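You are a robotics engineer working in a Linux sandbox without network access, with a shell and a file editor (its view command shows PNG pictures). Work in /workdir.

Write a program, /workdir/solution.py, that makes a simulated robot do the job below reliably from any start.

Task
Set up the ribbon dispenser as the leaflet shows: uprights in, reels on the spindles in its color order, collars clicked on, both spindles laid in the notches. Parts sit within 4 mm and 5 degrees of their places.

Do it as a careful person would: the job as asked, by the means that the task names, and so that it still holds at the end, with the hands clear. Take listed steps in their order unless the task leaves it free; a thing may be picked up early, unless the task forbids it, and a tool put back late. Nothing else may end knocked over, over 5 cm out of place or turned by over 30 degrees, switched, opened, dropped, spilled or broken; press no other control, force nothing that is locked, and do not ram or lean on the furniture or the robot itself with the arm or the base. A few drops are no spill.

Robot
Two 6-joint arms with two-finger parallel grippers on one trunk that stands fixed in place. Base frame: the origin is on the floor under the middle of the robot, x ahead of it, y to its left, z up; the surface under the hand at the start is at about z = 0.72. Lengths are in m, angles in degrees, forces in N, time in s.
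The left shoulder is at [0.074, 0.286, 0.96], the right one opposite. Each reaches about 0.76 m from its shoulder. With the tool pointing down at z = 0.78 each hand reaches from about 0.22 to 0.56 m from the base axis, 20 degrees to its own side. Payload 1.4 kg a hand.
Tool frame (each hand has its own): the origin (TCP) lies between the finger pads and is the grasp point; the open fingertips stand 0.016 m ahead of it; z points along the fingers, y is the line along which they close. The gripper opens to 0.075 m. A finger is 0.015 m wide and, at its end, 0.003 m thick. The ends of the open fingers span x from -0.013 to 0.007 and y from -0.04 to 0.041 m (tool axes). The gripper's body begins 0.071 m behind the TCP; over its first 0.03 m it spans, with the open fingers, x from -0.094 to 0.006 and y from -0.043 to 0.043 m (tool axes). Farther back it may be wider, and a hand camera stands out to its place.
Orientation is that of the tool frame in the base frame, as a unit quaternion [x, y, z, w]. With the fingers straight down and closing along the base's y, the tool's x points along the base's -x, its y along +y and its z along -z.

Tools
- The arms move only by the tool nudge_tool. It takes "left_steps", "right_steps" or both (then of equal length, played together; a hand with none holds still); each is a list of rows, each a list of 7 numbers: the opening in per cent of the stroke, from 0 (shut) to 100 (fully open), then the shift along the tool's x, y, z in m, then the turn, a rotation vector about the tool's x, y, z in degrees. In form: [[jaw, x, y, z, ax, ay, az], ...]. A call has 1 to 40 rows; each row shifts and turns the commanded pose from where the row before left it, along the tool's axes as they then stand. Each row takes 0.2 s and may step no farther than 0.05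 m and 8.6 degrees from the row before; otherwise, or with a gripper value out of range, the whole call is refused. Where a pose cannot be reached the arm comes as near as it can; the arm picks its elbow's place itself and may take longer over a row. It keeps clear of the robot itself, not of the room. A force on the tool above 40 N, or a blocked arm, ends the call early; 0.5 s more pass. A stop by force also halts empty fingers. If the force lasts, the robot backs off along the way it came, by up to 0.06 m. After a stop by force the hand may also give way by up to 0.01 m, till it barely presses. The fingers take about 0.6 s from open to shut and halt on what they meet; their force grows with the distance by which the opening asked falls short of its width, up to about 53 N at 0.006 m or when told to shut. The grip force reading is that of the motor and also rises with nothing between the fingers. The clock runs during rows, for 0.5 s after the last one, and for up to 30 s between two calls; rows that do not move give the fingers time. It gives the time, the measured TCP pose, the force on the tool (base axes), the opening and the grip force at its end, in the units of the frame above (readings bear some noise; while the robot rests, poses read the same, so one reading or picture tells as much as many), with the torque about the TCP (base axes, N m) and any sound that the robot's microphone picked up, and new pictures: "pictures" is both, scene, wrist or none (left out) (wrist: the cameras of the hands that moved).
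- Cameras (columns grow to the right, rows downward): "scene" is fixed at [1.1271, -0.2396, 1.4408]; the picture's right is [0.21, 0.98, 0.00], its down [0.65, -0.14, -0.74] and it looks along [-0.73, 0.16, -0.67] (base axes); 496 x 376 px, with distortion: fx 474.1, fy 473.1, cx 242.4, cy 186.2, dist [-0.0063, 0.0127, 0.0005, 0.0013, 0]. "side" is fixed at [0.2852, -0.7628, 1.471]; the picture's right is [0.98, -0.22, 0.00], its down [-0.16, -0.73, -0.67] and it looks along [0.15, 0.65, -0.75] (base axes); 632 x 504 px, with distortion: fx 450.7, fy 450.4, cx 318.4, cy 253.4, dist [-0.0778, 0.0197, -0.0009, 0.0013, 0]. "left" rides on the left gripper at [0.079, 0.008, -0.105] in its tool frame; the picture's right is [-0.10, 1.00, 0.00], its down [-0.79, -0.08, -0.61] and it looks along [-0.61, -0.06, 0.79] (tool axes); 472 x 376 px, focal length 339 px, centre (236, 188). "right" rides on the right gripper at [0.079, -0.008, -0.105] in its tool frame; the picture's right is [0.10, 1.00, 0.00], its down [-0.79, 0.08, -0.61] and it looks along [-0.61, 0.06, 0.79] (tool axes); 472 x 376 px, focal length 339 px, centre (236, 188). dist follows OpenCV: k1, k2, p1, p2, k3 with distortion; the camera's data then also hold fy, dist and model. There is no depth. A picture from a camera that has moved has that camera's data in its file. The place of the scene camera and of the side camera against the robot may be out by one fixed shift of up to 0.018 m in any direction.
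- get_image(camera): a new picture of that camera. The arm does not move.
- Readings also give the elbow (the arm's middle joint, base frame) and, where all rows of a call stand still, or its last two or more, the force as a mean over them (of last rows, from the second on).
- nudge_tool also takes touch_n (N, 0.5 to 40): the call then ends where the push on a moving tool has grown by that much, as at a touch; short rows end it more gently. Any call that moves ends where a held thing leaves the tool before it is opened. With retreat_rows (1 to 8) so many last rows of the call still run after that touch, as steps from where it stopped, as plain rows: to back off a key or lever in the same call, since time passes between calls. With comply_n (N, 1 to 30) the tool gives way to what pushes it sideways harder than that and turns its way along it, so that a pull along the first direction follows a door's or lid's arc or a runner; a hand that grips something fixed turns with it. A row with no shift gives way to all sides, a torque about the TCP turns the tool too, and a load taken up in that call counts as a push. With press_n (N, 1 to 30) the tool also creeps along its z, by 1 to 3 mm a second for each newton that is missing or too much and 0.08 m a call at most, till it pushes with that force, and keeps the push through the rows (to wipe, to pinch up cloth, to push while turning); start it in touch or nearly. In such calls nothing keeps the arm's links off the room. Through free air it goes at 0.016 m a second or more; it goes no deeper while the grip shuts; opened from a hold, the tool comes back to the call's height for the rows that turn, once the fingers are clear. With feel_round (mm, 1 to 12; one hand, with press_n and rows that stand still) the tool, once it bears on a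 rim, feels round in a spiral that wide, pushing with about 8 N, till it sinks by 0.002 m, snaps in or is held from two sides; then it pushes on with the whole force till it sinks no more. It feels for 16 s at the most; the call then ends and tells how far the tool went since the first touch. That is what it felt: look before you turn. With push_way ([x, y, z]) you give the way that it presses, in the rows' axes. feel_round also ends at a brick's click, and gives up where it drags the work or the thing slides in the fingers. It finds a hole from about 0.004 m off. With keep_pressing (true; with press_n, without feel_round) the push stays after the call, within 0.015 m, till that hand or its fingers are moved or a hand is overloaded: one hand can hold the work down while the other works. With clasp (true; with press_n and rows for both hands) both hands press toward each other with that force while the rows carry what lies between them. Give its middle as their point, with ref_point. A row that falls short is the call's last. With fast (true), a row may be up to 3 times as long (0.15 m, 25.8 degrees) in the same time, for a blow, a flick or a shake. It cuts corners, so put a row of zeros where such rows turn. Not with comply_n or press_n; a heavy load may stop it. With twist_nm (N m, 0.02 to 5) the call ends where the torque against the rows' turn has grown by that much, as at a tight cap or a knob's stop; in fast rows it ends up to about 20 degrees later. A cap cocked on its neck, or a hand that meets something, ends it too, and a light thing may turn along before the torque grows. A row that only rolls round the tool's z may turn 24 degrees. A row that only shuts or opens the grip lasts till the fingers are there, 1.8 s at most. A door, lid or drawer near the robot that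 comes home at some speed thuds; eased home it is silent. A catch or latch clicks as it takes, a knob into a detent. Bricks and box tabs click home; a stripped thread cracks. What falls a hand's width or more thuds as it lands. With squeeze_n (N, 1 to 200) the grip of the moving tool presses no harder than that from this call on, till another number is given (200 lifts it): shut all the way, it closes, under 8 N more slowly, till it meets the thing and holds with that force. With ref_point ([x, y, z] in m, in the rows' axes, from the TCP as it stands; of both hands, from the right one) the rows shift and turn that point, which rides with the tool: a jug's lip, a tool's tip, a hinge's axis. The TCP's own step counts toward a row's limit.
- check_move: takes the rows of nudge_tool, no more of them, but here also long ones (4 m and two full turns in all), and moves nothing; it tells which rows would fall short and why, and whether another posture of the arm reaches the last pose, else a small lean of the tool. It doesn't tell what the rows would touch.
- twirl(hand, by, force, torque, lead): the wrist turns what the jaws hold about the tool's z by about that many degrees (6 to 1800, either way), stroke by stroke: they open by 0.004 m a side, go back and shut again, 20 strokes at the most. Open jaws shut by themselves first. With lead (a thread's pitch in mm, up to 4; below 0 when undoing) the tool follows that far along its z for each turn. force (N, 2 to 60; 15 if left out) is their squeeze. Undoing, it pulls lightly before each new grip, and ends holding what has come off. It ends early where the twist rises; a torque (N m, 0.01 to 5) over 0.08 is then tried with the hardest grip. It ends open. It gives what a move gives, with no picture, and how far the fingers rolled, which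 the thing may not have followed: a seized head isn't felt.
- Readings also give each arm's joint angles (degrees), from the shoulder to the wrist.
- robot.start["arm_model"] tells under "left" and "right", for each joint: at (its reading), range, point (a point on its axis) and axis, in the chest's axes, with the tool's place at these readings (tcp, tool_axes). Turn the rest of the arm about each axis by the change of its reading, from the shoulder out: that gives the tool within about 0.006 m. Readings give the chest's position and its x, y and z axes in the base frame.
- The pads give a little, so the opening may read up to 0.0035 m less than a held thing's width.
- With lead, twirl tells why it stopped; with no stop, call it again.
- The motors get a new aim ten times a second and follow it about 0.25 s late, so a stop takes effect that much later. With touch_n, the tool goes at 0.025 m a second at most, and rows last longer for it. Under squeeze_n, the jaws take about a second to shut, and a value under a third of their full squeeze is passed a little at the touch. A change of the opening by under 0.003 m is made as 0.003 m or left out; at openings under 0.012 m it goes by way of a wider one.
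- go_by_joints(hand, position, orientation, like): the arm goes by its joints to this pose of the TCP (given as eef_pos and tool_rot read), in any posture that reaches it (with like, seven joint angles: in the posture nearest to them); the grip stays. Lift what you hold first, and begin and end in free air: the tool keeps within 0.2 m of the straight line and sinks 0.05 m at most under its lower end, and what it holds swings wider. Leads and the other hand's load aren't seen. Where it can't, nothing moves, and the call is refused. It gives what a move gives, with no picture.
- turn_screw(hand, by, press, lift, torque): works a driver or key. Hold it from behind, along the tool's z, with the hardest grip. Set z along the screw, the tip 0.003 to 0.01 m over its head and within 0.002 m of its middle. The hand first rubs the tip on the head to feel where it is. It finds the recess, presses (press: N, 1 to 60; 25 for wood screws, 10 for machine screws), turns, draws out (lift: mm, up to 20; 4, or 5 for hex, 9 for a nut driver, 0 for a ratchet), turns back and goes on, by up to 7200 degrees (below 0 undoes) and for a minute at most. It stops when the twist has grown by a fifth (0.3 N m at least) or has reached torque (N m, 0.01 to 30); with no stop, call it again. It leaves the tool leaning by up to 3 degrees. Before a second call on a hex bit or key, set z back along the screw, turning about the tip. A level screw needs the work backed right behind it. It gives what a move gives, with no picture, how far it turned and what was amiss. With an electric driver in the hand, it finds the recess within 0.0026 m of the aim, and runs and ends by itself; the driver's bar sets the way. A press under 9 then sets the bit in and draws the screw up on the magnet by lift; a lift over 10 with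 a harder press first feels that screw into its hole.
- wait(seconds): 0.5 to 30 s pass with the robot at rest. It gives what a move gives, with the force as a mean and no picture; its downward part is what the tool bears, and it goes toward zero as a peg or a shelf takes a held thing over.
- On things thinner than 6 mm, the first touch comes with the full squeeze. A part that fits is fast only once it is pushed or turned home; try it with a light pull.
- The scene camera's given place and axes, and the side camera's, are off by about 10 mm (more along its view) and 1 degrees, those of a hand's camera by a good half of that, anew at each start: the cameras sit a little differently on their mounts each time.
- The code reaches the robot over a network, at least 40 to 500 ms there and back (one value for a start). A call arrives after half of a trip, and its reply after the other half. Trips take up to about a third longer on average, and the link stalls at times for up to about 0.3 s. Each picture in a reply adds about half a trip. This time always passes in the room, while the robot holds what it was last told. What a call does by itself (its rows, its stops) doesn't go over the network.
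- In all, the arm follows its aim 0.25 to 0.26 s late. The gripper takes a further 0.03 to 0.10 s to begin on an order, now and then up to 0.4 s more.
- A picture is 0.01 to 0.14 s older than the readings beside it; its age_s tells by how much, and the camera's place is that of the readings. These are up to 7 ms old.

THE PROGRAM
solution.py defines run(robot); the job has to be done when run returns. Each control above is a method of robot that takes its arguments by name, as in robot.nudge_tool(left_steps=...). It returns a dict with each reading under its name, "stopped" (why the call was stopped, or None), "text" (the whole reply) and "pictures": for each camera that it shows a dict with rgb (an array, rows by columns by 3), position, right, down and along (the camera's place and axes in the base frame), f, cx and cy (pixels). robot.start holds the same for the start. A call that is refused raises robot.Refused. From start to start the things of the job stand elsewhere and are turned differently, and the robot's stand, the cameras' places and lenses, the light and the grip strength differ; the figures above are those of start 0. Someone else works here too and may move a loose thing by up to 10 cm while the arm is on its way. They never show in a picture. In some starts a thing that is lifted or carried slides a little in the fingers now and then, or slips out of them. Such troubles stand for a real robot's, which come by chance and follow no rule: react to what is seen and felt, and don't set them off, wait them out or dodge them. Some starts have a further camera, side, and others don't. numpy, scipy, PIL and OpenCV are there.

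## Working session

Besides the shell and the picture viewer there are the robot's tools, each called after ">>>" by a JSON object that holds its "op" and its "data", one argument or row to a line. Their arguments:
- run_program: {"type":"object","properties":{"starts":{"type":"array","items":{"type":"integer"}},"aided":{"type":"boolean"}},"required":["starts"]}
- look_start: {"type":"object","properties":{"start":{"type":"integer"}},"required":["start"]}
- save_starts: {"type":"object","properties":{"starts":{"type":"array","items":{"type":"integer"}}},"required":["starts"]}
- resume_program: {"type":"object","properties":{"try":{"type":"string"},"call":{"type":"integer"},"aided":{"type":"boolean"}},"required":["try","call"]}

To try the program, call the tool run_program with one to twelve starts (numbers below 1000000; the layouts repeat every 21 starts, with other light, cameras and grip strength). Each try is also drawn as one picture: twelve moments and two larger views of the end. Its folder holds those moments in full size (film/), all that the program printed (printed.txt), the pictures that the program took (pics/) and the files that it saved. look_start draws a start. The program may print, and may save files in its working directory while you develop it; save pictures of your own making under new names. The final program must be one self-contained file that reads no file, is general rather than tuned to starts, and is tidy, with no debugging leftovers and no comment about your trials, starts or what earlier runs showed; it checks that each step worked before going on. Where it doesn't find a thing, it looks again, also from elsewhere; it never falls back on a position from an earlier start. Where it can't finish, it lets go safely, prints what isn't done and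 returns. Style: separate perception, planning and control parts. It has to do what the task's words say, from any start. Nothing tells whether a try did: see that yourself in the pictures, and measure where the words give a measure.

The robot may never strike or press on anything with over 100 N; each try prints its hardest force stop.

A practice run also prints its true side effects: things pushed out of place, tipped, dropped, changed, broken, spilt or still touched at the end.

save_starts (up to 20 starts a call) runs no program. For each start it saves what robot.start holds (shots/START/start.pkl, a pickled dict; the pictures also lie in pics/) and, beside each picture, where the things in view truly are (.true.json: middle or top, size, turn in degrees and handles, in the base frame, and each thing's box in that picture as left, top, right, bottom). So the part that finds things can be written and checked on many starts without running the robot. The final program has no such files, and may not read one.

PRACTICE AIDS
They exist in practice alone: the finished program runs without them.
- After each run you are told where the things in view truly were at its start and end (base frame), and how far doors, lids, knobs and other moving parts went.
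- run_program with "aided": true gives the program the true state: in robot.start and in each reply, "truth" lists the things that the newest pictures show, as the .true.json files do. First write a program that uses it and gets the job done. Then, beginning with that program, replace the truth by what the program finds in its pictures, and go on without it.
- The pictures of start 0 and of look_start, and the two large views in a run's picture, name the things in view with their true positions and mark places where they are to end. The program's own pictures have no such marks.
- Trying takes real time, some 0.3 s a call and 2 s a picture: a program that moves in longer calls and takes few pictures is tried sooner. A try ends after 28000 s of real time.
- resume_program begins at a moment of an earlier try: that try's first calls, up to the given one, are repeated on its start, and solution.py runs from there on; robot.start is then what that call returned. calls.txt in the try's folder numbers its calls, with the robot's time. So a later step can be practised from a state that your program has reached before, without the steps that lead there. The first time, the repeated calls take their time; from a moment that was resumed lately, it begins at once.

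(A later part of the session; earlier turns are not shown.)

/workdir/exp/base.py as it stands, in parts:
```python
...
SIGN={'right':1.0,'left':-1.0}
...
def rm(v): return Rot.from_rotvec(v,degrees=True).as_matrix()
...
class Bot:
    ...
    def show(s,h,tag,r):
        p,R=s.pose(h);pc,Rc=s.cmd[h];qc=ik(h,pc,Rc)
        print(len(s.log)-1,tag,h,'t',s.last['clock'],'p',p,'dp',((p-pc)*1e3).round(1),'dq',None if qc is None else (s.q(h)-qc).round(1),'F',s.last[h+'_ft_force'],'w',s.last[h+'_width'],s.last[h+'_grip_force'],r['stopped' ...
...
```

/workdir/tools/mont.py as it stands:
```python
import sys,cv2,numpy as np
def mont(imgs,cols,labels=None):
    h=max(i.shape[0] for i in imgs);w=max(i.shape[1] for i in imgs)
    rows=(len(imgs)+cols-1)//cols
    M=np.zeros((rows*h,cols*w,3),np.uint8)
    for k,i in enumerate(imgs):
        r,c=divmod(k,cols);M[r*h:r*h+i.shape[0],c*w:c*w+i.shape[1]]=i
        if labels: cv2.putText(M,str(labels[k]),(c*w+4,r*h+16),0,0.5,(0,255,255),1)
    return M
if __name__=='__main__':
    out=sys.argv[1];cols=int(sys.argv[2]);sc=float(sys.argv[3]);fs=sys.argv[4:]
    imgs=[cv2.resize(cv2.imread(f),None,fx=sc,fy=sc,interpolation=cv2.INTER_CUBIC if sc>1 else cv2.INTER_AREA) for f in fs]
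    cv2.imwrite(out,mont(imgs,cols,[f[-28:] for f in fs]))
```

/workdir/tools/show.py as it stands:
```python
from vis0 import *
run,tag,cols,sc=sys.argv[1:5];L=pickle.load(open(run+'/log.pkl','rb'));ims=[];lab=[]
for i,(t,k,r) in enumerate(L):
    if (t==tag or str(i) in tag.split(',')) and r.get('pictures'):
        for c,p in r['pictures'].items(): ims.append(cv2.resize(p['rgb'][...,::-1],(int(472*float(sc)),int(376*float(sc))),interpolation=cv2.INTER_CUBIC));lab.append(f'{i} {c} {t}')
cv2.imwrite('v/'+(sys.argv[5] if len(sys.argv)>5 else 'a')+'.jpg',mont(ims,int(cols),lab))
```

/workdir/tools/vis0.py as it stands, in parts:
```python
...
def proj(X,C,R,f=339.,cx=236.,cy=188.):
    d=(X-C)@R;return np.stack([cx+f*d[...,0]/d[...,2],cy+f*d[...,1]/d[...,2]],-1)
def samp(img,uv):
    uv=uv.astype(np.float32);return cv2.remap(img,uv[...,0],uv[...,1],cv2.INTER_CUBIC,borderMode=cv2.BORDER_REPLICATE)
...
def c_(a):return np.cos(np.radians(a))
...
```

View /workdir/v/a.jpg

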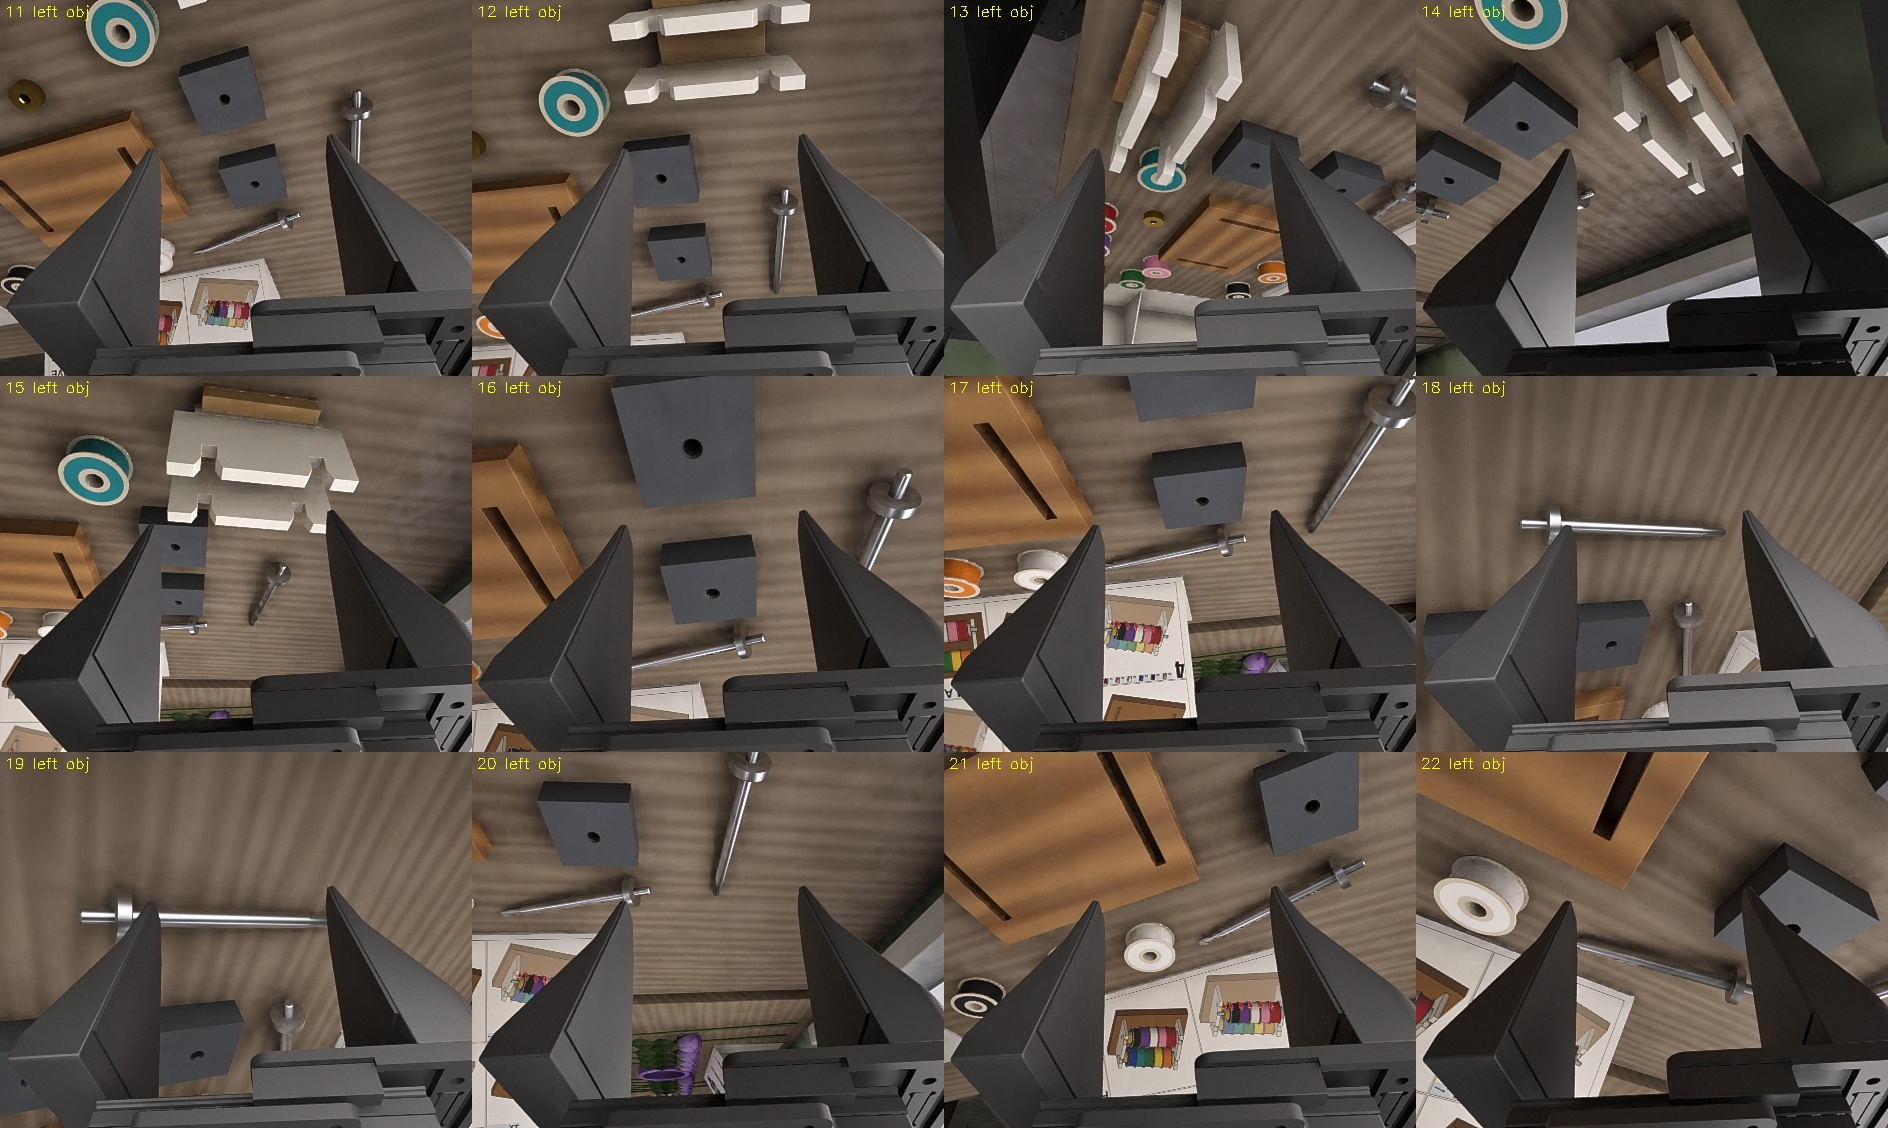

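View /workdir/v/b.jpg

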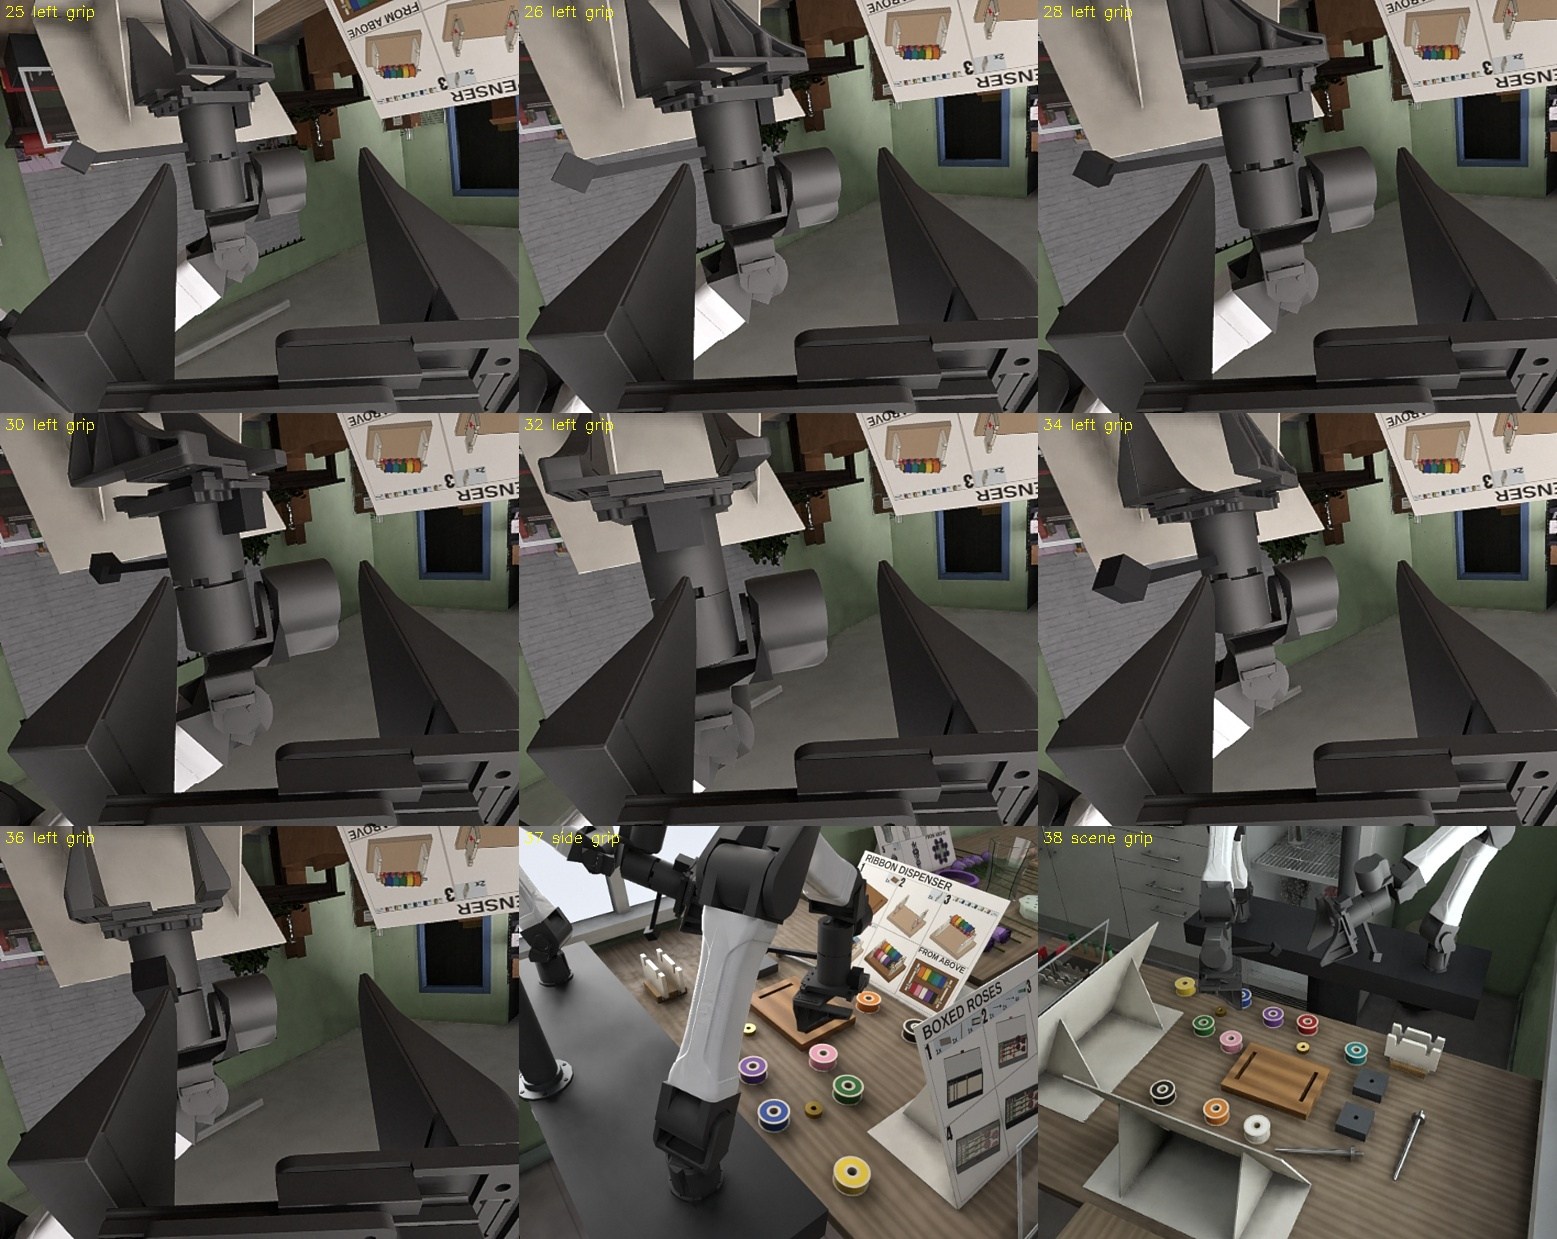

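```bash
cd /workdir; cat > tools/t1.py <<'E'
from vis0 import *
L=pickle.load(open('runs/006_start8/log.pkl','rb'));F=[l for l in L if l[0]=='fing']
print([(l[2]['right_width'],l[2]['left_width']) for l in F])
ims=[]
for i in (0,2,3,5):
    im=F[i][2]['pictures']['right']['rgb'][...,::-1];im=(255*(im/255.)**0.6).astype(np.uint8);im=cv2.resize(im,None,fx=2,fy=2,interpolation=cv2.INTER_CUBIC)
    for u in range(0,472,50):
        for v in range(150,376,50): cv2.drawMarker(im,(2*u,2*v),(0,255,0),0,6)
    ims.append(im[240:])
cv2.imwrite('v/a.jpg',mont(ims,2))
E
python3 tools/t1.py
```

```text
[(0.075, 0.075), (0.06, 0.06), (0.045, 0.045), (0.03, 0.03), (0.015, 0.015), (0.0, 0.0), (0.0744, 0.0745)]
```

View /workdir/v/a.jpg

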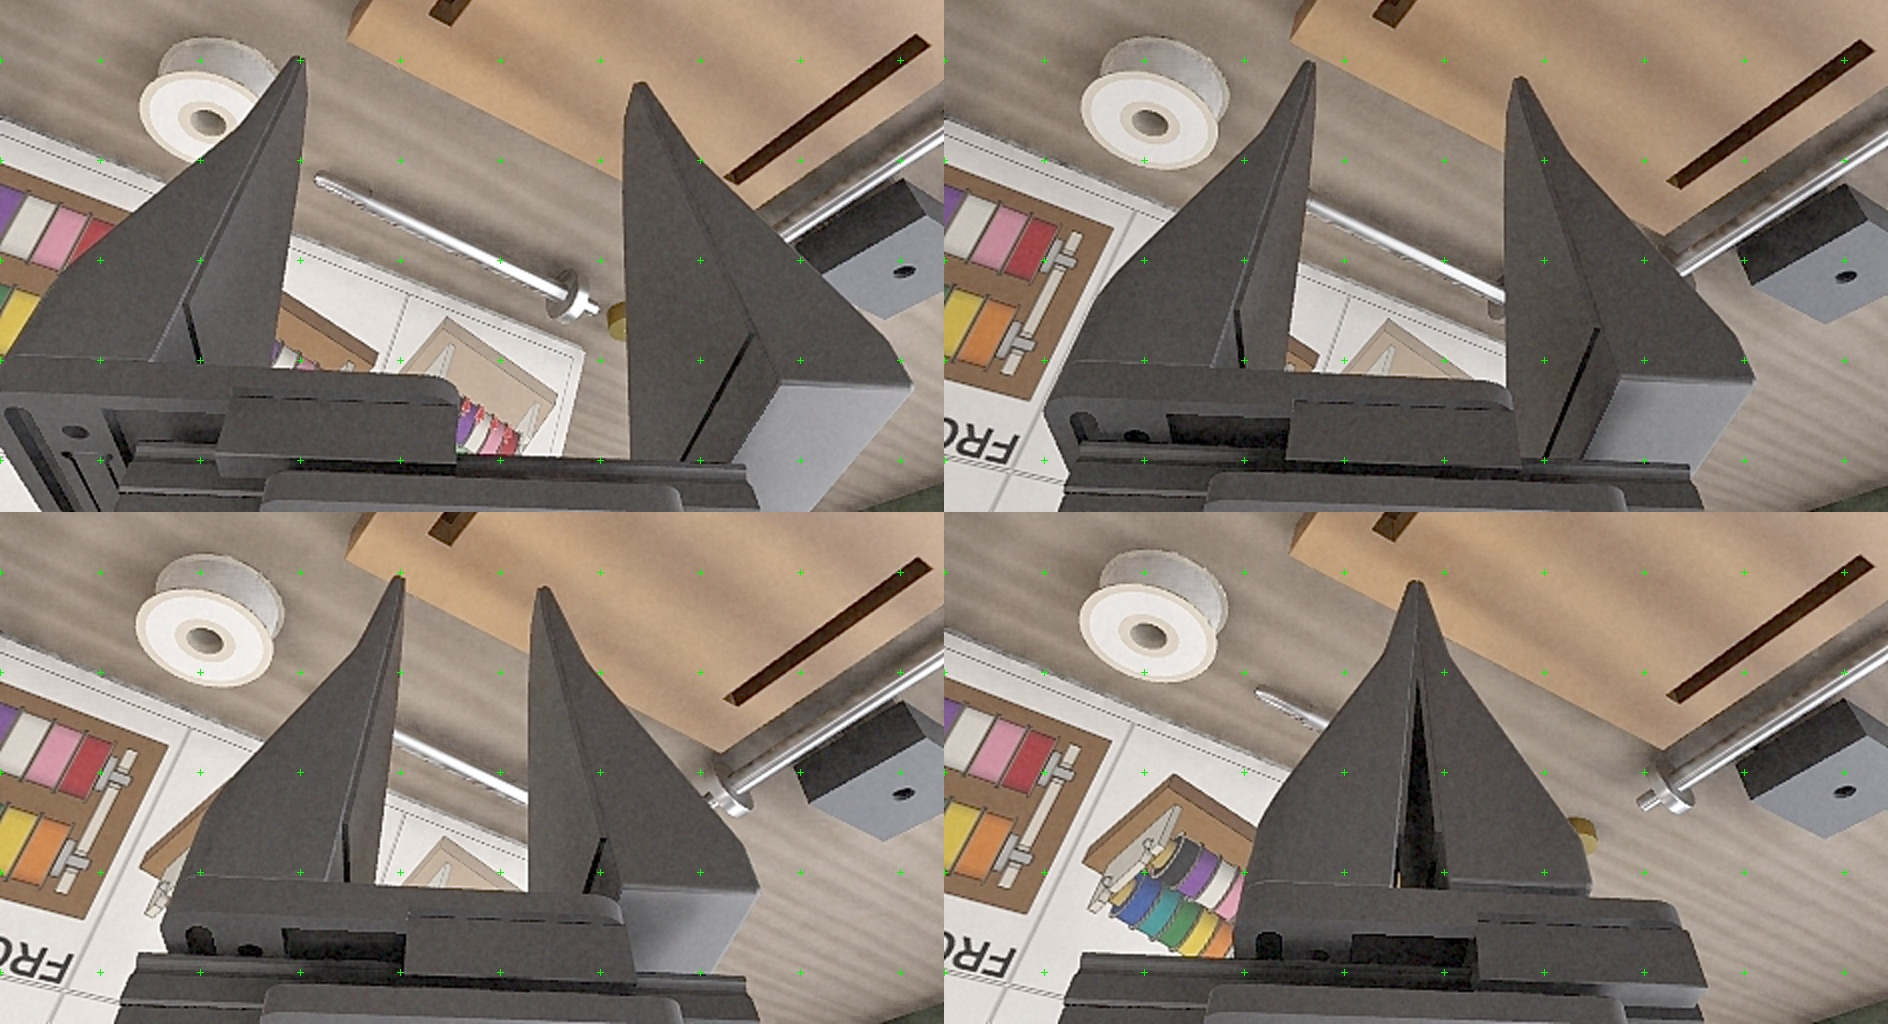

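```bash
cd /workdir; cat > tools/fing.py <<'E'
from vis0 import *
import glob
C0={h:np.array([79.25,-7.75*SIGN[h],-104.45]) for h in SIGN};R0={'right':rm([-30.5,-27.77,81.13]),'left':rm([-28.41,-31.43,91.77])}
def pr(V,side,w,h,m):
    X=V*[1,side,1]+[0,side*w/2,0];return proj(X,C0[h]+m[:3],R0[h]@rm(m[3:]),339,235.5,187.5)
# vertices: D C B A E F G
obs=[(75,1,{0:(913,385),1:(895,345),2:(703,170),3:(644,84),4:(635,83),5:(624,116)}),(75,-1,{1:(42,287),2:(228,140),3:(294,57),4:(304,58),5:(308,95)}),
(30,1,{0:(760,377),1:(748,330),2:(588,153),3:(549,77),4:(540,76),5:(531,106)}),(30,-1,{0:(187,365),1:(205,310),2:(351,143),3:(394,65),4:(404,66),5:(405,100)}),(75,1,{6:(630,455)})]
def f(x):
    V=x[6:].reshape(7,3);return np.concatenate([pr(V[i],s,w,'right',x[:6])-(np.array(p)/2+[0,120]) for w,s,o in obs for i,p in o.items()]+[x[:6]*[.1,.01,.1,.3,.3,.3],[V[6,1]]])
s=least_squares(f,np.zeros(27));V=s.x[6:].reshape(7,3);V[:,[0,2]]+=np.array([3,16])-V[4,[0,2]];print(V.round(1),s.fun.std())
SEG=[(1,2,12,.08,.9),(2,3,6,.2,.9),(3,4,1,.5,.5),(4,5,3,.3,.8),(5,6,14,.04,.9)]
W=np.concatenate([np.eye(7)[a]*(1-t)+np.eye(7)[b]*t for a,b,n,l,hh in SEG for t in [np.linspace(l,hh,n)[:,None]]]);TT=np.concatenate([[np.eye(7)[b]-np.eye(7)[a]]*n for a,b,n,_,_ in SEG])
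def pts(V,w,h,m):
    P=[];N=[]
    for s in (1,-1):
        p=pr(W@V,s,w,h,m);t=pr((W+1e-3*TT)@V,s,w,h,m)-p;t/=np.linalg.norm(t,axis=1)[:,None];P.append(p);N.append(np.c_[-t[:,1],t[:,0]]*s)
    return np.concatenate(P),np.concatenate(N)
sets=[]
for r in glob.glob('runs/006_*'):
    F=[l for l in pickle.load(open(r+'/log.pkl','rb')) if l[0]=='fing']
    for h in SIGN:sets.append((h,[(l[2][h+'_width']*1e3,l[2]['pictures'][h]['rgb']) for l in F[:4]]))
for r in sorted(glob.glob('shots/*')):
    st=pickle.load(open(r+'/start.pkl','rb'))
    for h in SIGN:sets.append((h,[(75,st['pictures'][h]['rgb'])]))
rng=np.random.default_rng(0);M=[]
for h,pics in sets:
    w,rgb=pics[0];g=np.log(rgb[...,0].astype(np.float32)+10);mu=np.zeros(6);cov=np.diag([6,6,6,2,2,2.])**2;_,N=pts(V,w,h,mu);X=np.concatenate([W@V*[1,s,1]+[0,s*w/2,0] for s in (1,-1)])
    for sg in (7,5,4,3,2,1.5,1.5):
        b=cv2.GaussianBlur(g,(0,0),sg);G=np.dstack(np.gradient(b)[::-1])*sg;m=rng.multivariate_normal(mu,cov,1500)
        d=np.einsum('knj,kji->kni',X[None]-C0[h]-m[:,None,:3],R0[h]@rm(m[:,3:]));uv=d[...,:2]/d[...,2:]*339+[235.5,187.5]
        sc=np.tanh((samp(G,uv)*N).sum(-1)/0.15).mean(1);e=m[np.argsort(-sc)[:60]];mu=e.mean(0);cov=np.cov(e.T)*1.5
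    M.append(mu)
M=np.array(M)
from scipy.sparse import lil_matrix
for it,reach in enumerate((5,3,2,2)):
    E=[]
    for (h,pics),m in zip(sets,M):
        e=[]
        for w,rgb in pics:
            P,N=pts(V,w,h,m);o=np.arange(-reach-1,reach+1.01,0.05);p=samp(cv2.GaussianBlur(rgb[...,0].astype(np.float32),(0,0),0.7),P[:,None]+N[:,None]*o[:,None]);g=p[:,40:]-p[:,:-40];i=g.argmax(1)
            e.append((w,P+N*o[i+20][:,None],N*((g.max(1)>8)&(i>0)&(i<g.shape[1]-1))[:,None]))
        E.append(e)
    def one(V,m,k): return np.concatenate([((pts(V,w,sets[k][0],m)[0]-Q)*N).sum(1)/0.3 for w,Q,N in E[k]])
    for gn in range(4):
        n=21+6*len(M);H=np.zeros((n,n));bb=np.zeros(n);sd=[]
        for k,m in enumerate(M):
            r=one(V,m,k);J=np.array([(one(V+v[:21].reshape(7,3),m+v[21:],k)-r)/1e-3 for v in np.eye(27)*1e-3]).T;wt=1/(1+(r/1.5)**2);ix=np.r_[0:21,21+6*k:27+6*k];H[np.ix_(ix,ix)]+=J.T@(J*wt[:,None]);bb[ix]-=J.T@(r*wt);sd.append(np.percentile(abs(r),80)*0.3)
            pw=np.array([1/4,1/4,1/4,1,1,1])**2;H[ix[21:],ix[21:]]+=pw;bb[ix[21:]]-=pw*m
        H[range(21),range(21)]+=0.05;H[5,5]+=50;H[20,20]+=50;dx=np.linalg.solve(H,bb);V=V+dx[:21].reshape(7,3);M=M+dx[21:].reshape(-1,6)
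print(V.round(2),M.mean(0),M.std(0),np.sort(sd).round(2)[::6],np.sort(sd)[-5:],M[:8].round(1),np.corrcoef(M.T).round(1))
pickle.dump((V,M,[(r,h) for r in glob.glob('runs/006_*')+sorted(glob.glob('shots/*')) for h in SIGN]),open('tools/fing.pkl','wb'))
E
time python3 tools/fing.py
```

```text
[[  4.2  24.4 -61.8]
 [  7.3  23.2 -55.6]
 [  1.9   9.  -11.9]
 [  2.8   2.8  16.3]
 [  3.    0.5  16. ]
 [ -5.9  -0.1  15.4]
 [-50.7  -0.  -44.5]] 1.4432569976918643
[[  4.15  24.38 -61.82]
 [  6.06  25.45 -55.48]
 [  5.74   7.47 -11.71]
 [  5.77   2.85  14.16]
 [  5.72   0.43  16.93]
 [ -7.86  -0.29  13.63]
 [-58.4    2.55 -44.55]] [-0.      0.2062  0.0123 -0.0017 -0.0789  0.0716] [4.9674 3.6392 6.3996 0.3484 0.3515 0.3601] [0.16 0.21 0.22 0.23 0.24 0.25 0.25 0.26 0.27 0.28 0.29 0.3  0.33 0.38 0.45] [0.3915 0.4043 0.408  0.4518 0.569 ] [[  3.    2.7  -2.9   0.4   0.    0.7]
 [  6.5  -1.6  -4.3   0.2  -0.7   0.1]
 [  4.3   1.6   6.   -0.1  -0.5   0. ]
 [  6.9  -2.4 -11.6  -0.3   0.2  -0. ]
 [  0.1   4.9  -5.7   0.2  -0.4   0.2]
 [  1.   -1.6  -8.4  -0.3  -0.1  -0.3]
 [  7.2  -0.6 -12.    0.4   0.2   0.6]
 [  7.1   0.6   8.    0.2   0.5  -0.3]] [[ 1.  -0.1 -0.5  0.1 -0.1  0.1]
 [-0.1  1.   0.1  0.  -0.  -0.1]
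 [-0.5  0.1  1.  -0.1 -0.1 -0.1]
 [ 0.1  0.  -0.1  1.  -0.   0.1]
 [-0.1 -0.  -0.1 -0.   1.  -0.1]
 [ 0.1 -0.1 -0.1  0.1 -0.1  1. ]]
real	0m11.354s
user	0m11.658s
sys	0m0.369s
```

```bash
cd /workdir
mkdir -p src; cat > src/a_geometry.py <<'E'
"""Sets up the ribbon dispenser: uprights in, reels and collars on the spindles, spindles in the notches.

The file has five parts: models (of the robot and of the kit), perception, planning, control and the job itself.
Lengths are in metres, angles in radians, poses are 4 x 4 matrices, and a small motion is a "twist": three shifts
and a rotation vector.
"""
import cv2
import numpy as np
from scipy import ndimage
from scipy.spatial.transform import Rotation

MM = 1e-3
DEG = np.pi / 180
X, Y, Z = np.eye(3)
TABLE = 0.72
HANDS = ("left", "right")


class Failure(Exception):
    """A step did not work."""


# ======================================================================================================================
# Models: poses
# ======================================================================================================================

def shift(offset):
    """Pose(s) that only translate."""
    offset = np.asarray(offset, float)
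    pose = np.tile(np.eye(4), offset.shape[:-1] + (1, 1))
    pose[..., :3, 3] = offset
    return pose


def turn(axis, angle):
    """Pose(s) that only rotate about a unit axis."""
    angle = np.asarray(angle, float)[..., None, None]
    cross = np.zeros((4, 4))
    cross[:3, :3] = np.cross(np.eye(3), axis)
    return np.eye(4) + np.sin(angle) * cross + (1 - np.cos(angle)) * (cross @ cross)


def from_twist(twist):
    pose = shift(twist[:3])
    pose[:3, :3] = Rotation.from_rotvec(twist[3:]).as_matrix()
    return pose


def twist_between(first, second):
    """The twist, in the axes of the first pose, that leads to the second."""
    step = np.linalg.solve(first, second)
    return np.r_[step[:3, 3], Rotation.from_matrix(step[:3, :3]).as_rotvec()]


def adjoint(pose):
    """The matrix that takes a twist in a pose's own axes to those of its parent."""
    matrix = np.zeros((6, 6))
    matrix[:3, :3] = matrix[3:, 3:] = pose[:3, :3]
    matrix[:3, 3:] = np.cross(pose[:3, 3], pose[:3, :3].T).T
    return matrix


def transform(pose, points):
    return points @ pose[:3, :3].T + pose[:3, 3]


def spread(mm, degrees):
    """Standard deviations of a twist; each argument is one number or three."""
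    return np.r_[np.ones(3) * mm * MM, np.ones(3) * degrees * DEG]


def norm(vectors):
    return np.linalg.norm(vectors, axis=-1)


def unit(vectors):
    return vectors / (norm(vectors)[..., None] + 1e-12)


def angle_between(first, second):
    return np.arccos(np.clip(np.sum(unit(first) * unit(second), axis=-1), -1, 1))


def degrees_from(first, last, step):
    return np.arange(first, last + step / 2, step) * DEG


inverse = np.linalg.inv


# ======================================================================================================================
# Models: the robot
# ======================================================================================================================

STROKE = 0.075
SHOULDER_OFFSET, UPPER_ARM, FOREARM, WRIST = 0.02, 0.264, 0.2523, 0.074
ELBOW_CRANK = 13.755 * DEG
TOOL_OFFSET = np.array([0.044, 0.0, 0.1663])

# The outline of the finger on the tool's +y side as its hand's camera sees it: up the back, over the tip and down the
# far edge of the pad. y counts from the pad.
FINGER_OUTLINE = np.array([[6.56, 25.45, -55.98], [6.24, 7.47, -12.21], [6.27, 2.85, 13.66], [6.22, 0.43, 16.43],
                           [-7.36, -0.29, 13.13], [-57.9, 2.55, -45.05]]) * MM
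# Cross-sections of a finger: z, least x, thickness. The greatest x is FINGER_FRONT all the way.
FINGER_SECTIONS = np.array([[16, -7, 2.8], [8, -12, 4], [0, -19, 5.4], [-12, -29, 7.5], [-24, -40, 12.5],
                            [-38, -52, 18], [-50, -70, 23], [-58, -92, 26], [-72, -92, 26]]) * MM
FINGER_FRONT = 6.5 * MM


class Kinematics:
    """The nominal geometry of one arm. A posture is its six moving joints; most methods take stacks of them."""

    def __init__(self, hand, start):
        model = start["arm_model"][hand]
        self.side = 1.0 if hand == "right" else -1.0
        self.root = np.array(start["chest position"]) + np.r_[model["point"][0][:2], 0.0]
        self.low, self.high = np.delete(model["range"], 2, axis=0).T * DEG
        self.axes = np.array([self.side * Z, Y, Y, Y, self.side * X, self.side * Z])
        self.zeros = np.array([0, 0, -ELBOW_CRANK, ELBOW_CRANK, -np.pi / 2, 0])
        self.links = shift([self.root, SHOULDER_OFFSET * X, UPPER_ARM * Z, FOREARM * Z, WRIST * Z, 0 * Z, TOOL_OFFSET])

    def frames(self, posture, links=None):
        """The frames behind the six joints, and the tool's."""
        links = self.links if links is None else links
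        frames = [np.eye(4)]
        for joint in range(6):
            frames.append(frames[-1] @ links[joint] @ turn(self.axes[joint], posture[..., joint] + self.zeros[joint]))
        return np.stack(frames[1:] + [frames[-1] @ links[6]], axis=-3)

    def tool(self, posture):
        return self.frames(posture)[..., 6, :, :]

    def solve(self, tool):
        """The elbow-up posture(s) for tool pose(s); not a number where there is none."""
        axes = tool[..., :3, :3]
        wrist = tool[..., :3, 3] - axes @ TOOL_OFFSET - self.root
        bearing = np.arctan2(wrist[..., 1], wrist[..., 0])
        rest = turn(Z, -bearing)[..., :3, :3] @ axes
        pitch = np.arctan2(rest[..., 0, 2], rest[..., 2, 2]) % (2 * np.pi)
        yaw = -np.arcsin(np.clip(rest[..., 1, 2], -1, 1))
        roll = np.arctan2(rest[..., 1, 0], rest[..., 1, 1])
        out = norm(wrist[..., :2]) - SHOULDER_OFFSET - WRIST * np.sin(pitch)
        up = wrist[..., 2] - WRIST * np.cos(pitch)
        cosine = (out ** 2 + up ** 2 - UPPER_ARM ** 2 - FOREARM ** 2) / (2 * UPPER_ARM * FOREARM)
        bend = np.arccos(np.clip(cosine, -1, 1))
        shoulder = np.arctan2(out, up) - np.arctan2(FOREARM * np.sin(bend), UPPER_ARM + FOREARM * np.cos(bend))
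        elbow = bend + ELBOW_CRANK
        posture = np.stack([self.side * bearing, shoulder, elbow, pitch - shoulder - elbow,
                            np.pi / 2 + self.side * yaw, self.side * roll], axis=-1)
        return np.where((np.abs(cosine) < 1)[..., None], posture, np.nan)

    def leeway(self, posture):
        """How far a posture is from the joints' stops and from those where the arm loses a freedom."""
        low = np.maximum(self.low, np.array([-100, -55, 24, -88, 10, -118]) * DEG)
        high = np.minimum(self.high, np.array([100, 110, 165, 88, 170, 118]) * DEG)
        return np.nan_to_num(np.minimum(posture - low, high - posture).min(axis=-1), nan=-1.0)

    def gravity(self, frames):
        """The torque of the arm's own weight about each joint, roughly."""
        masses = ((1, 1.4, UPPER_ARM / 2 * Z), (2, 1.0, FOREARM / 2 * Z), (3, 0.5, np.array([-0.04, 0, 0.06])),
                  (4, 0.4, 0 * Z), (5, 0.7, np.array([0.006, 0, 0.08])))
        torques = np.zeros(6)
        for link, mass, middle in masses:
            levers = transform(frames[link], middle) - frames[:link + 1, :3, 3]
            axes = np.einsum("jab,jb->ja", frames[:link + 1, :3, :3], self.axes[:link + 1])
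            torques[:link + 1] += np.sum(np.cross(levers, -9.81 * mass * Z) * axes, axis=1)
        return torques

    def balls(self, opening):
        """Balls that cover the arm: rows of frame number, x, y, z and radius."""
        rows = [[1, 0, 0, z, 0.042] for z in np.linspace(0.06, UPPER_ARM, 5)]
        rows += [[2, -0.058 * (1 - t), 0, FOREARM * t, 0.04] for t in np.linspace(0, 1, 7)]
        rows += [[3, -0.02, 0, 0.035, 0.033], [3, -0.066, 0, 0.07, 0.041], [4, 0, 0, 0, 0.035], [4, 0, 0, 0.03, 0.033]]
        rows += [[6, -0.044, 0, -0.11, 0.033], [6, -0.08, 0, -0.105, 0.021], [6, 0.09, -0.009 * self.side, -0.118, 0.021]]
        rows += [[6, x, -0.005 * self.side, -0.125, 0.011] for x in np.linspace(-0.005, 0.06, 5)]
        rows += [[6, x, y, -0.081, 0.013] for x in np.linspace(-0.083, -0.005, 5) for y in np.linspace(-0.04, 0.04, 5)]
        for z, back, thickness in FINGER_SECTIONS:
            radius = thickness / 2
            count = int((FINGER_FRONT - back) / max(0.8 * thickness, 0.007)) + 2
            rows += [[6, x, sign * (opening / 2 + radius), min(z, 0.0164 - radius), radius] for sign in (-1, 1)
                     for x in np.linspace(back + radius, FINGER_FRONT - radius, count)]
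        return np.array(rows)


E
cat > src/b_kit.py <<'E'
# ======================================================================================================================
# Models: the kit
# ======================================================================================================================

# The leaflet's colour order, from each spindle's head to its collar: first the back spindle, then the front one.
COLOUR_ORDER = (("orange", "yellow", "green", "teal", "blue"), ("red", "pink", "white", "purple", "black"))
# The colour of each reel's label, relative to that of its card rim.
LABEL_TINTS = {"red": (0.79, 0.30, 0.38), "pink": (1.04, 0.73, 0.95), "white": (1.04, 1.07, 1.14),
               "purple": (0.58, 0.39, 0.86), "black": (0.27, 0.28, 0.33), "orange": (0.95, 0.58, 0.27),
               "yellow": (1.05, 0.96, 0.39), "green": (0.27, 0.57, 0.37), "teal": (0.35, 0.72, 0.82),
               "blue": (0.29, 0.43, 0.87)}

BASE_LENGTH, BASE_WIDTH, BASE_HEIGHT = 0.22, 0.16, 0.022
SLOT_OFFSET, SLOT_LENGTH, SLOT_WIDTH = 0.08, 0.092, 0.011
UPRIGHT_LENGTH, UPRIGHT_THICKNESS, UPRIGHT_HEIGHT = 0.13, 0.01, 0.078
TENON_LENGTH, TENON_HEIGHT = 0.09, 0.016
NOTCH_OFFSET, NOTCH_WIDTH, NOTCH_DEPTH, NOTCH_MOUTH, NOTCH_FLARE = 0.036, 0.011, 0.02, 0.022, 0.007
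RACK_LENGTH, RACK_PITCH, RACK_FLOOR, RACK_HEIGHT = 0.1, 0.044, 0.006, 0.02
STAND_SIDE, STAND_HEIGHT, STAND_BORE = 0.07, 0.028, 0.0055
REEL_RADIUS, REEL_HEIGHT, REEL_BORE, LABEL_INNER, LABEL_OUTER = 0.029, 0.026, 0.0076, 0.013, 0.025
COLLAR_RADIUS, COLLAR_HEIGHT, COLLAR_BORE = 0.015, 0.012, 0.005
SPINDLE_LENGTH, STUB_LENGTH, HEAD_HEIGHT, ROD_LENGTH = 0.189, 0.02, 0.008, 0.132
PIN_RADIUS, HEAD_RADIUS, ROD_RADIUS = 0.0048, 0.016, 0.006
ROD_START = STUB_LENGTH + HEAD_HEIGHT
ROD_END = ROD_START + ROD_LENGTH
EDGE_STEP = 3.5 * MM


def box(low, high):
    """A convex solid as rows of outward normal and offset; all solids have fourteen rows."""
    faces = np.c_[np.r_[np.eye(3), -np.eye(3)], np.r_[-np.array(high), low]]
    return np.resize(faces, (14, 4))


def drum(radius, bottom, top):
    angles = np.arange(12) * np.pi / 6
    wall = np.c_[np.cos(angles), np.sin(angles), np.zeros(12), np.full(12, -0.966 * radius)]
    return np.r_[wall, [[0, 0, 1, -top], [0, 0, -1, bottom]]]


def line_edge(start, end, brighter=(0, 0, 0)):
    """Samples of a straight edge: rows of point, piece of the edge and way to its brighter side (zero if unknown)."""
    start, end = np.array(start, float), np.array(end, float)
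    count = max(1, int(norm(end - start) / EDGE_STEP))
    piece = (end - start) / count
    return np.c_[start + (np.arange(count)[:, None] + 0.5) * piece, np.tile(np.r_[piece, brighter], (count, 1))]


def round_edge(radius, height, brighter_outside=0):
    count = max(14, int(2 * np.pi * radius / EDGE_STEP))
    outward = turn(Z, np.arange(count) * 2 * np.pi / count)[:, :3, 0]
    return np.c_[outward * radius + height * Z, np.cross(Z, outward) * 2 * np.pi * radius / count,
                 outward * brighter_outside]


def square_edge(middle, length, width, brighter_outside=0):
    corners = np.array(middle) + np.array([[1, -1, 0], [1, 1, 0], [-1, 1, 0], [-1, -1, 0]]) * [length / 2, width / 2, 0]
    return np.concatenate([line_edge(a, b, unit(np.cross(b - a, Z)) * brighter_outside)
                           for a, b in zip(corners, np.roll(corners, -1, axis=0))])


class Shape:
    """A kind of part, with its origin under its middle and z up. Drums (radius, bottom, top) lie on the z axis."""

    def __init__(self, kind, edges, boxes=(), drums=()):
        self.kind = kind
        self.fixed_edges = np.concatenate(edges)
        self.drums = drums
        self.solids = np.array([box(*corners) for corners in boxes] + [drum(*sizes) for sizes in drums])
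        self.skin = np.concatenate([self.fixed_edges[::3, :3]] + [self.flanks(eye)[::3, :3] for eye in (X, Y)])
        self.middle = (self.skin.min(axis=0) + self.skin.max(axis=0)) / 2 * Z
        self.radius = norm(self.skin - self.middle).max()

    def flanks(self, eye):
        """The outline of the drums' walls as seen from a point."""
        edges = [np.zeros((0, 9))]
        for radius, bottom, top in self.drums:
            grazing = np.arccos(min(1.0, radius / (norm(eye[:2]) + 1e-9)))
            for foot in radius * turn(Z, np.arctan2(eye[1], eye[0]) + np.array([-grazing, grazing]))[:, :3, 0]:
                edges.append(line_edge(foot + bottom * Z, foot + top * Z))
        return np.concatenate(edges)

    def edges(self, eye):
        return np.r_[self.fixed_edges, self.flanks(eye)]


def base_shape():
    top = BASE_HEIGHT * Z
    edges = [square_edge(top, BASE_LENGTH, BASE_WIDTH), square_edge(0 * Z, BASE_LENGTH, BASE_WIDTH)[::4]]
    edges += [square_edge(top + sign * SLOT_OFFSET * X, SLOT_WIDTH, SLOT_LENGTH, 1) for sign in (-1, 1)]
    half = np.array([BASE_LENGTH, BASE_WIDTH, 0]) / 2
    return Shape("base", edges, boxes=[(-half, half + top)])


def stand_shape():
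    top = STAND_HEIGHT * Z
    half = np.array([STAND_SIDE, STAND_SIDE, 0]) / 2
    edges = [square_edge(top, STAND_SIDE, STAND_SIDE), square_edge(0 * Z, STAND_SIDE, STAND_SIDE)[::2],
             round_edge(STAND_BORE, STAND_HEIGHT, 1)]
    edges += [line_edge(half * [a, b, 0], half * [a, b, 0] + top) for a in (-1, 1) for b in (-1, 1)]
    return Shape("stand", edges, boxes=[(-half, half + top)])


def upright_shape():
    end, top, side, floor = UPRIGHT_LENGTH / 2, UPRIGHT_HEIGHT, UPRIGHT_THICKNESS / 2, UPRIGHT_HEIGHT - NOTCH_DEPTH
    inner, outer = NOTCH_OFFSET - NOTCH_WIDTH / 2, NOTCH_OFFSET + NOTCH_WIDTH / 2
    inner_lip, outer_lip = NOTCH_OFFSET - NOTCH_MOUTH / 2, NOTCH_OFFSET + NOTCH_MOUTH / 2
    half = [(TENON_LENGTH / 2, 0), (TENON_LENGTH / 2, TENON_HEIGHT), (end, TENON_HEIGHT), (end, top), (outer_lip, top),
            (outer, top - NOTCH_FLARE), (outer, floor), (inner, floor), (inner, top - NOTCH_FLARE), (inner_lip, top)]
    profile = np.array([[x, 0, z] for x, z in half] + [[-x, 0, z] for x, z in half[::-1]])
    edges = [line_edge(a + y * Y, b + y * Y) for a, b in zip(profile, np.roll(profile, -1, axis=0)) for y in (-side, side)]
    edges += [line_edge(corner - side * Y, corner + side * Y) for corner in profile if corner[2] == top]
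    spans = [(-TENON_LENGTH / 2, TENON_LENGTH / 2, 0, floor), (-end, end, TENON_HEIGHT, floor),
             (-end, -outer_lip, TENON_HEIGHT, top), (-inner_lip, inner_lip, TENON_HEIGHT, top),
             (outer_lip, end, TENON_HEIGHT, top)]
    return Shape("upright", edges, boxes=[((a, -side, c), (b, side, d)) for a, b, c, d in spans])


def reel_shape(pale_label):
    label = -1 if pale_label else 1
    rings = ((REEL_BORE, 1), (LABEL_INNER, -label), (LABEL_OUTER, label), (REEL_RADIUS, -1))
    edges = [round_edge(radius, height, side) for radius, side in rings for height in (0, REEL_HEIGHT)]
    card = 1.5 * MM
    return Shape("reel", edges, drums=[(REEL_RADIUS, 0, card), (REEL_RADIUS - 2 * MM, 0, REEL_HEIGHT),
                                       (REEL_RADIUS, REEL_HEIGHT - card, REEL_HEIGHT)])


def collar_shape():
    edges = [round_edge(radius, height) for radius in (COLLAR_BORE, COLLAR_RADIUS) for height in (0, COLLAR_HEIGHT)]
    return Shape("collar", edges, drums=[(COLLAR_RADIUS, 0, COLLAR_HEIGHT)])


def spindle_shape():
    edges = [round_edge(HEAD_RADIUS, STUB_LENGTH), round_edge(HEAD_RADIUS, ROD_START), round_edge(PIN_RADIUS, 0),
             round_edge(PIN_RADIUS, SPINDLE_LENGTH)]
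    return Shape("spindle", edges, drums=[(PIN_RADIUS, 0, STUB_LENGTH), (HEAD_RADIUS, STUB_LENGTH, ROD_START),
                                          (ROD_RADIUS, ROD_START, ROD_END), (PIN_RADIUS, ROD_END, SPINDLE_LENGTH)])


BASE, STAND, UPRIGHT, COLLAR, SPINDLE = base_shape(), stand_shape(), upright_shape(), collar_shape(), spindle_shape()
REEL, WHITE_REEL = reel_shape(False), reel_shape(True)


E
cat > tools/ba.py <<'E'
# hand-picked points -> rough sizes
from vis0 import *
L=pickle.load(open('runs/006_start3/log.pkl','rb'))
ims=[]
for i,(x,y,w,hh,s) in {15:(150,0,230,170,4),13:(150,0,170,190,3.6),16:(120,0,345,255,2.68),19:(60,120,290,100,3.2)}.items():
    im=L[i][2]['pictures']['left']['rgb'][y:y+hh,x:x+w,::-1];ims.append(cv2.resize(im,None,fx=s,fy=s,interpolation=cv2.INTER_CUBIC))
cv2.imwrite('v/a.jpg',mont(ims[:2],2))
E
python3 tools/ba.py
```

```text
(no output)
```

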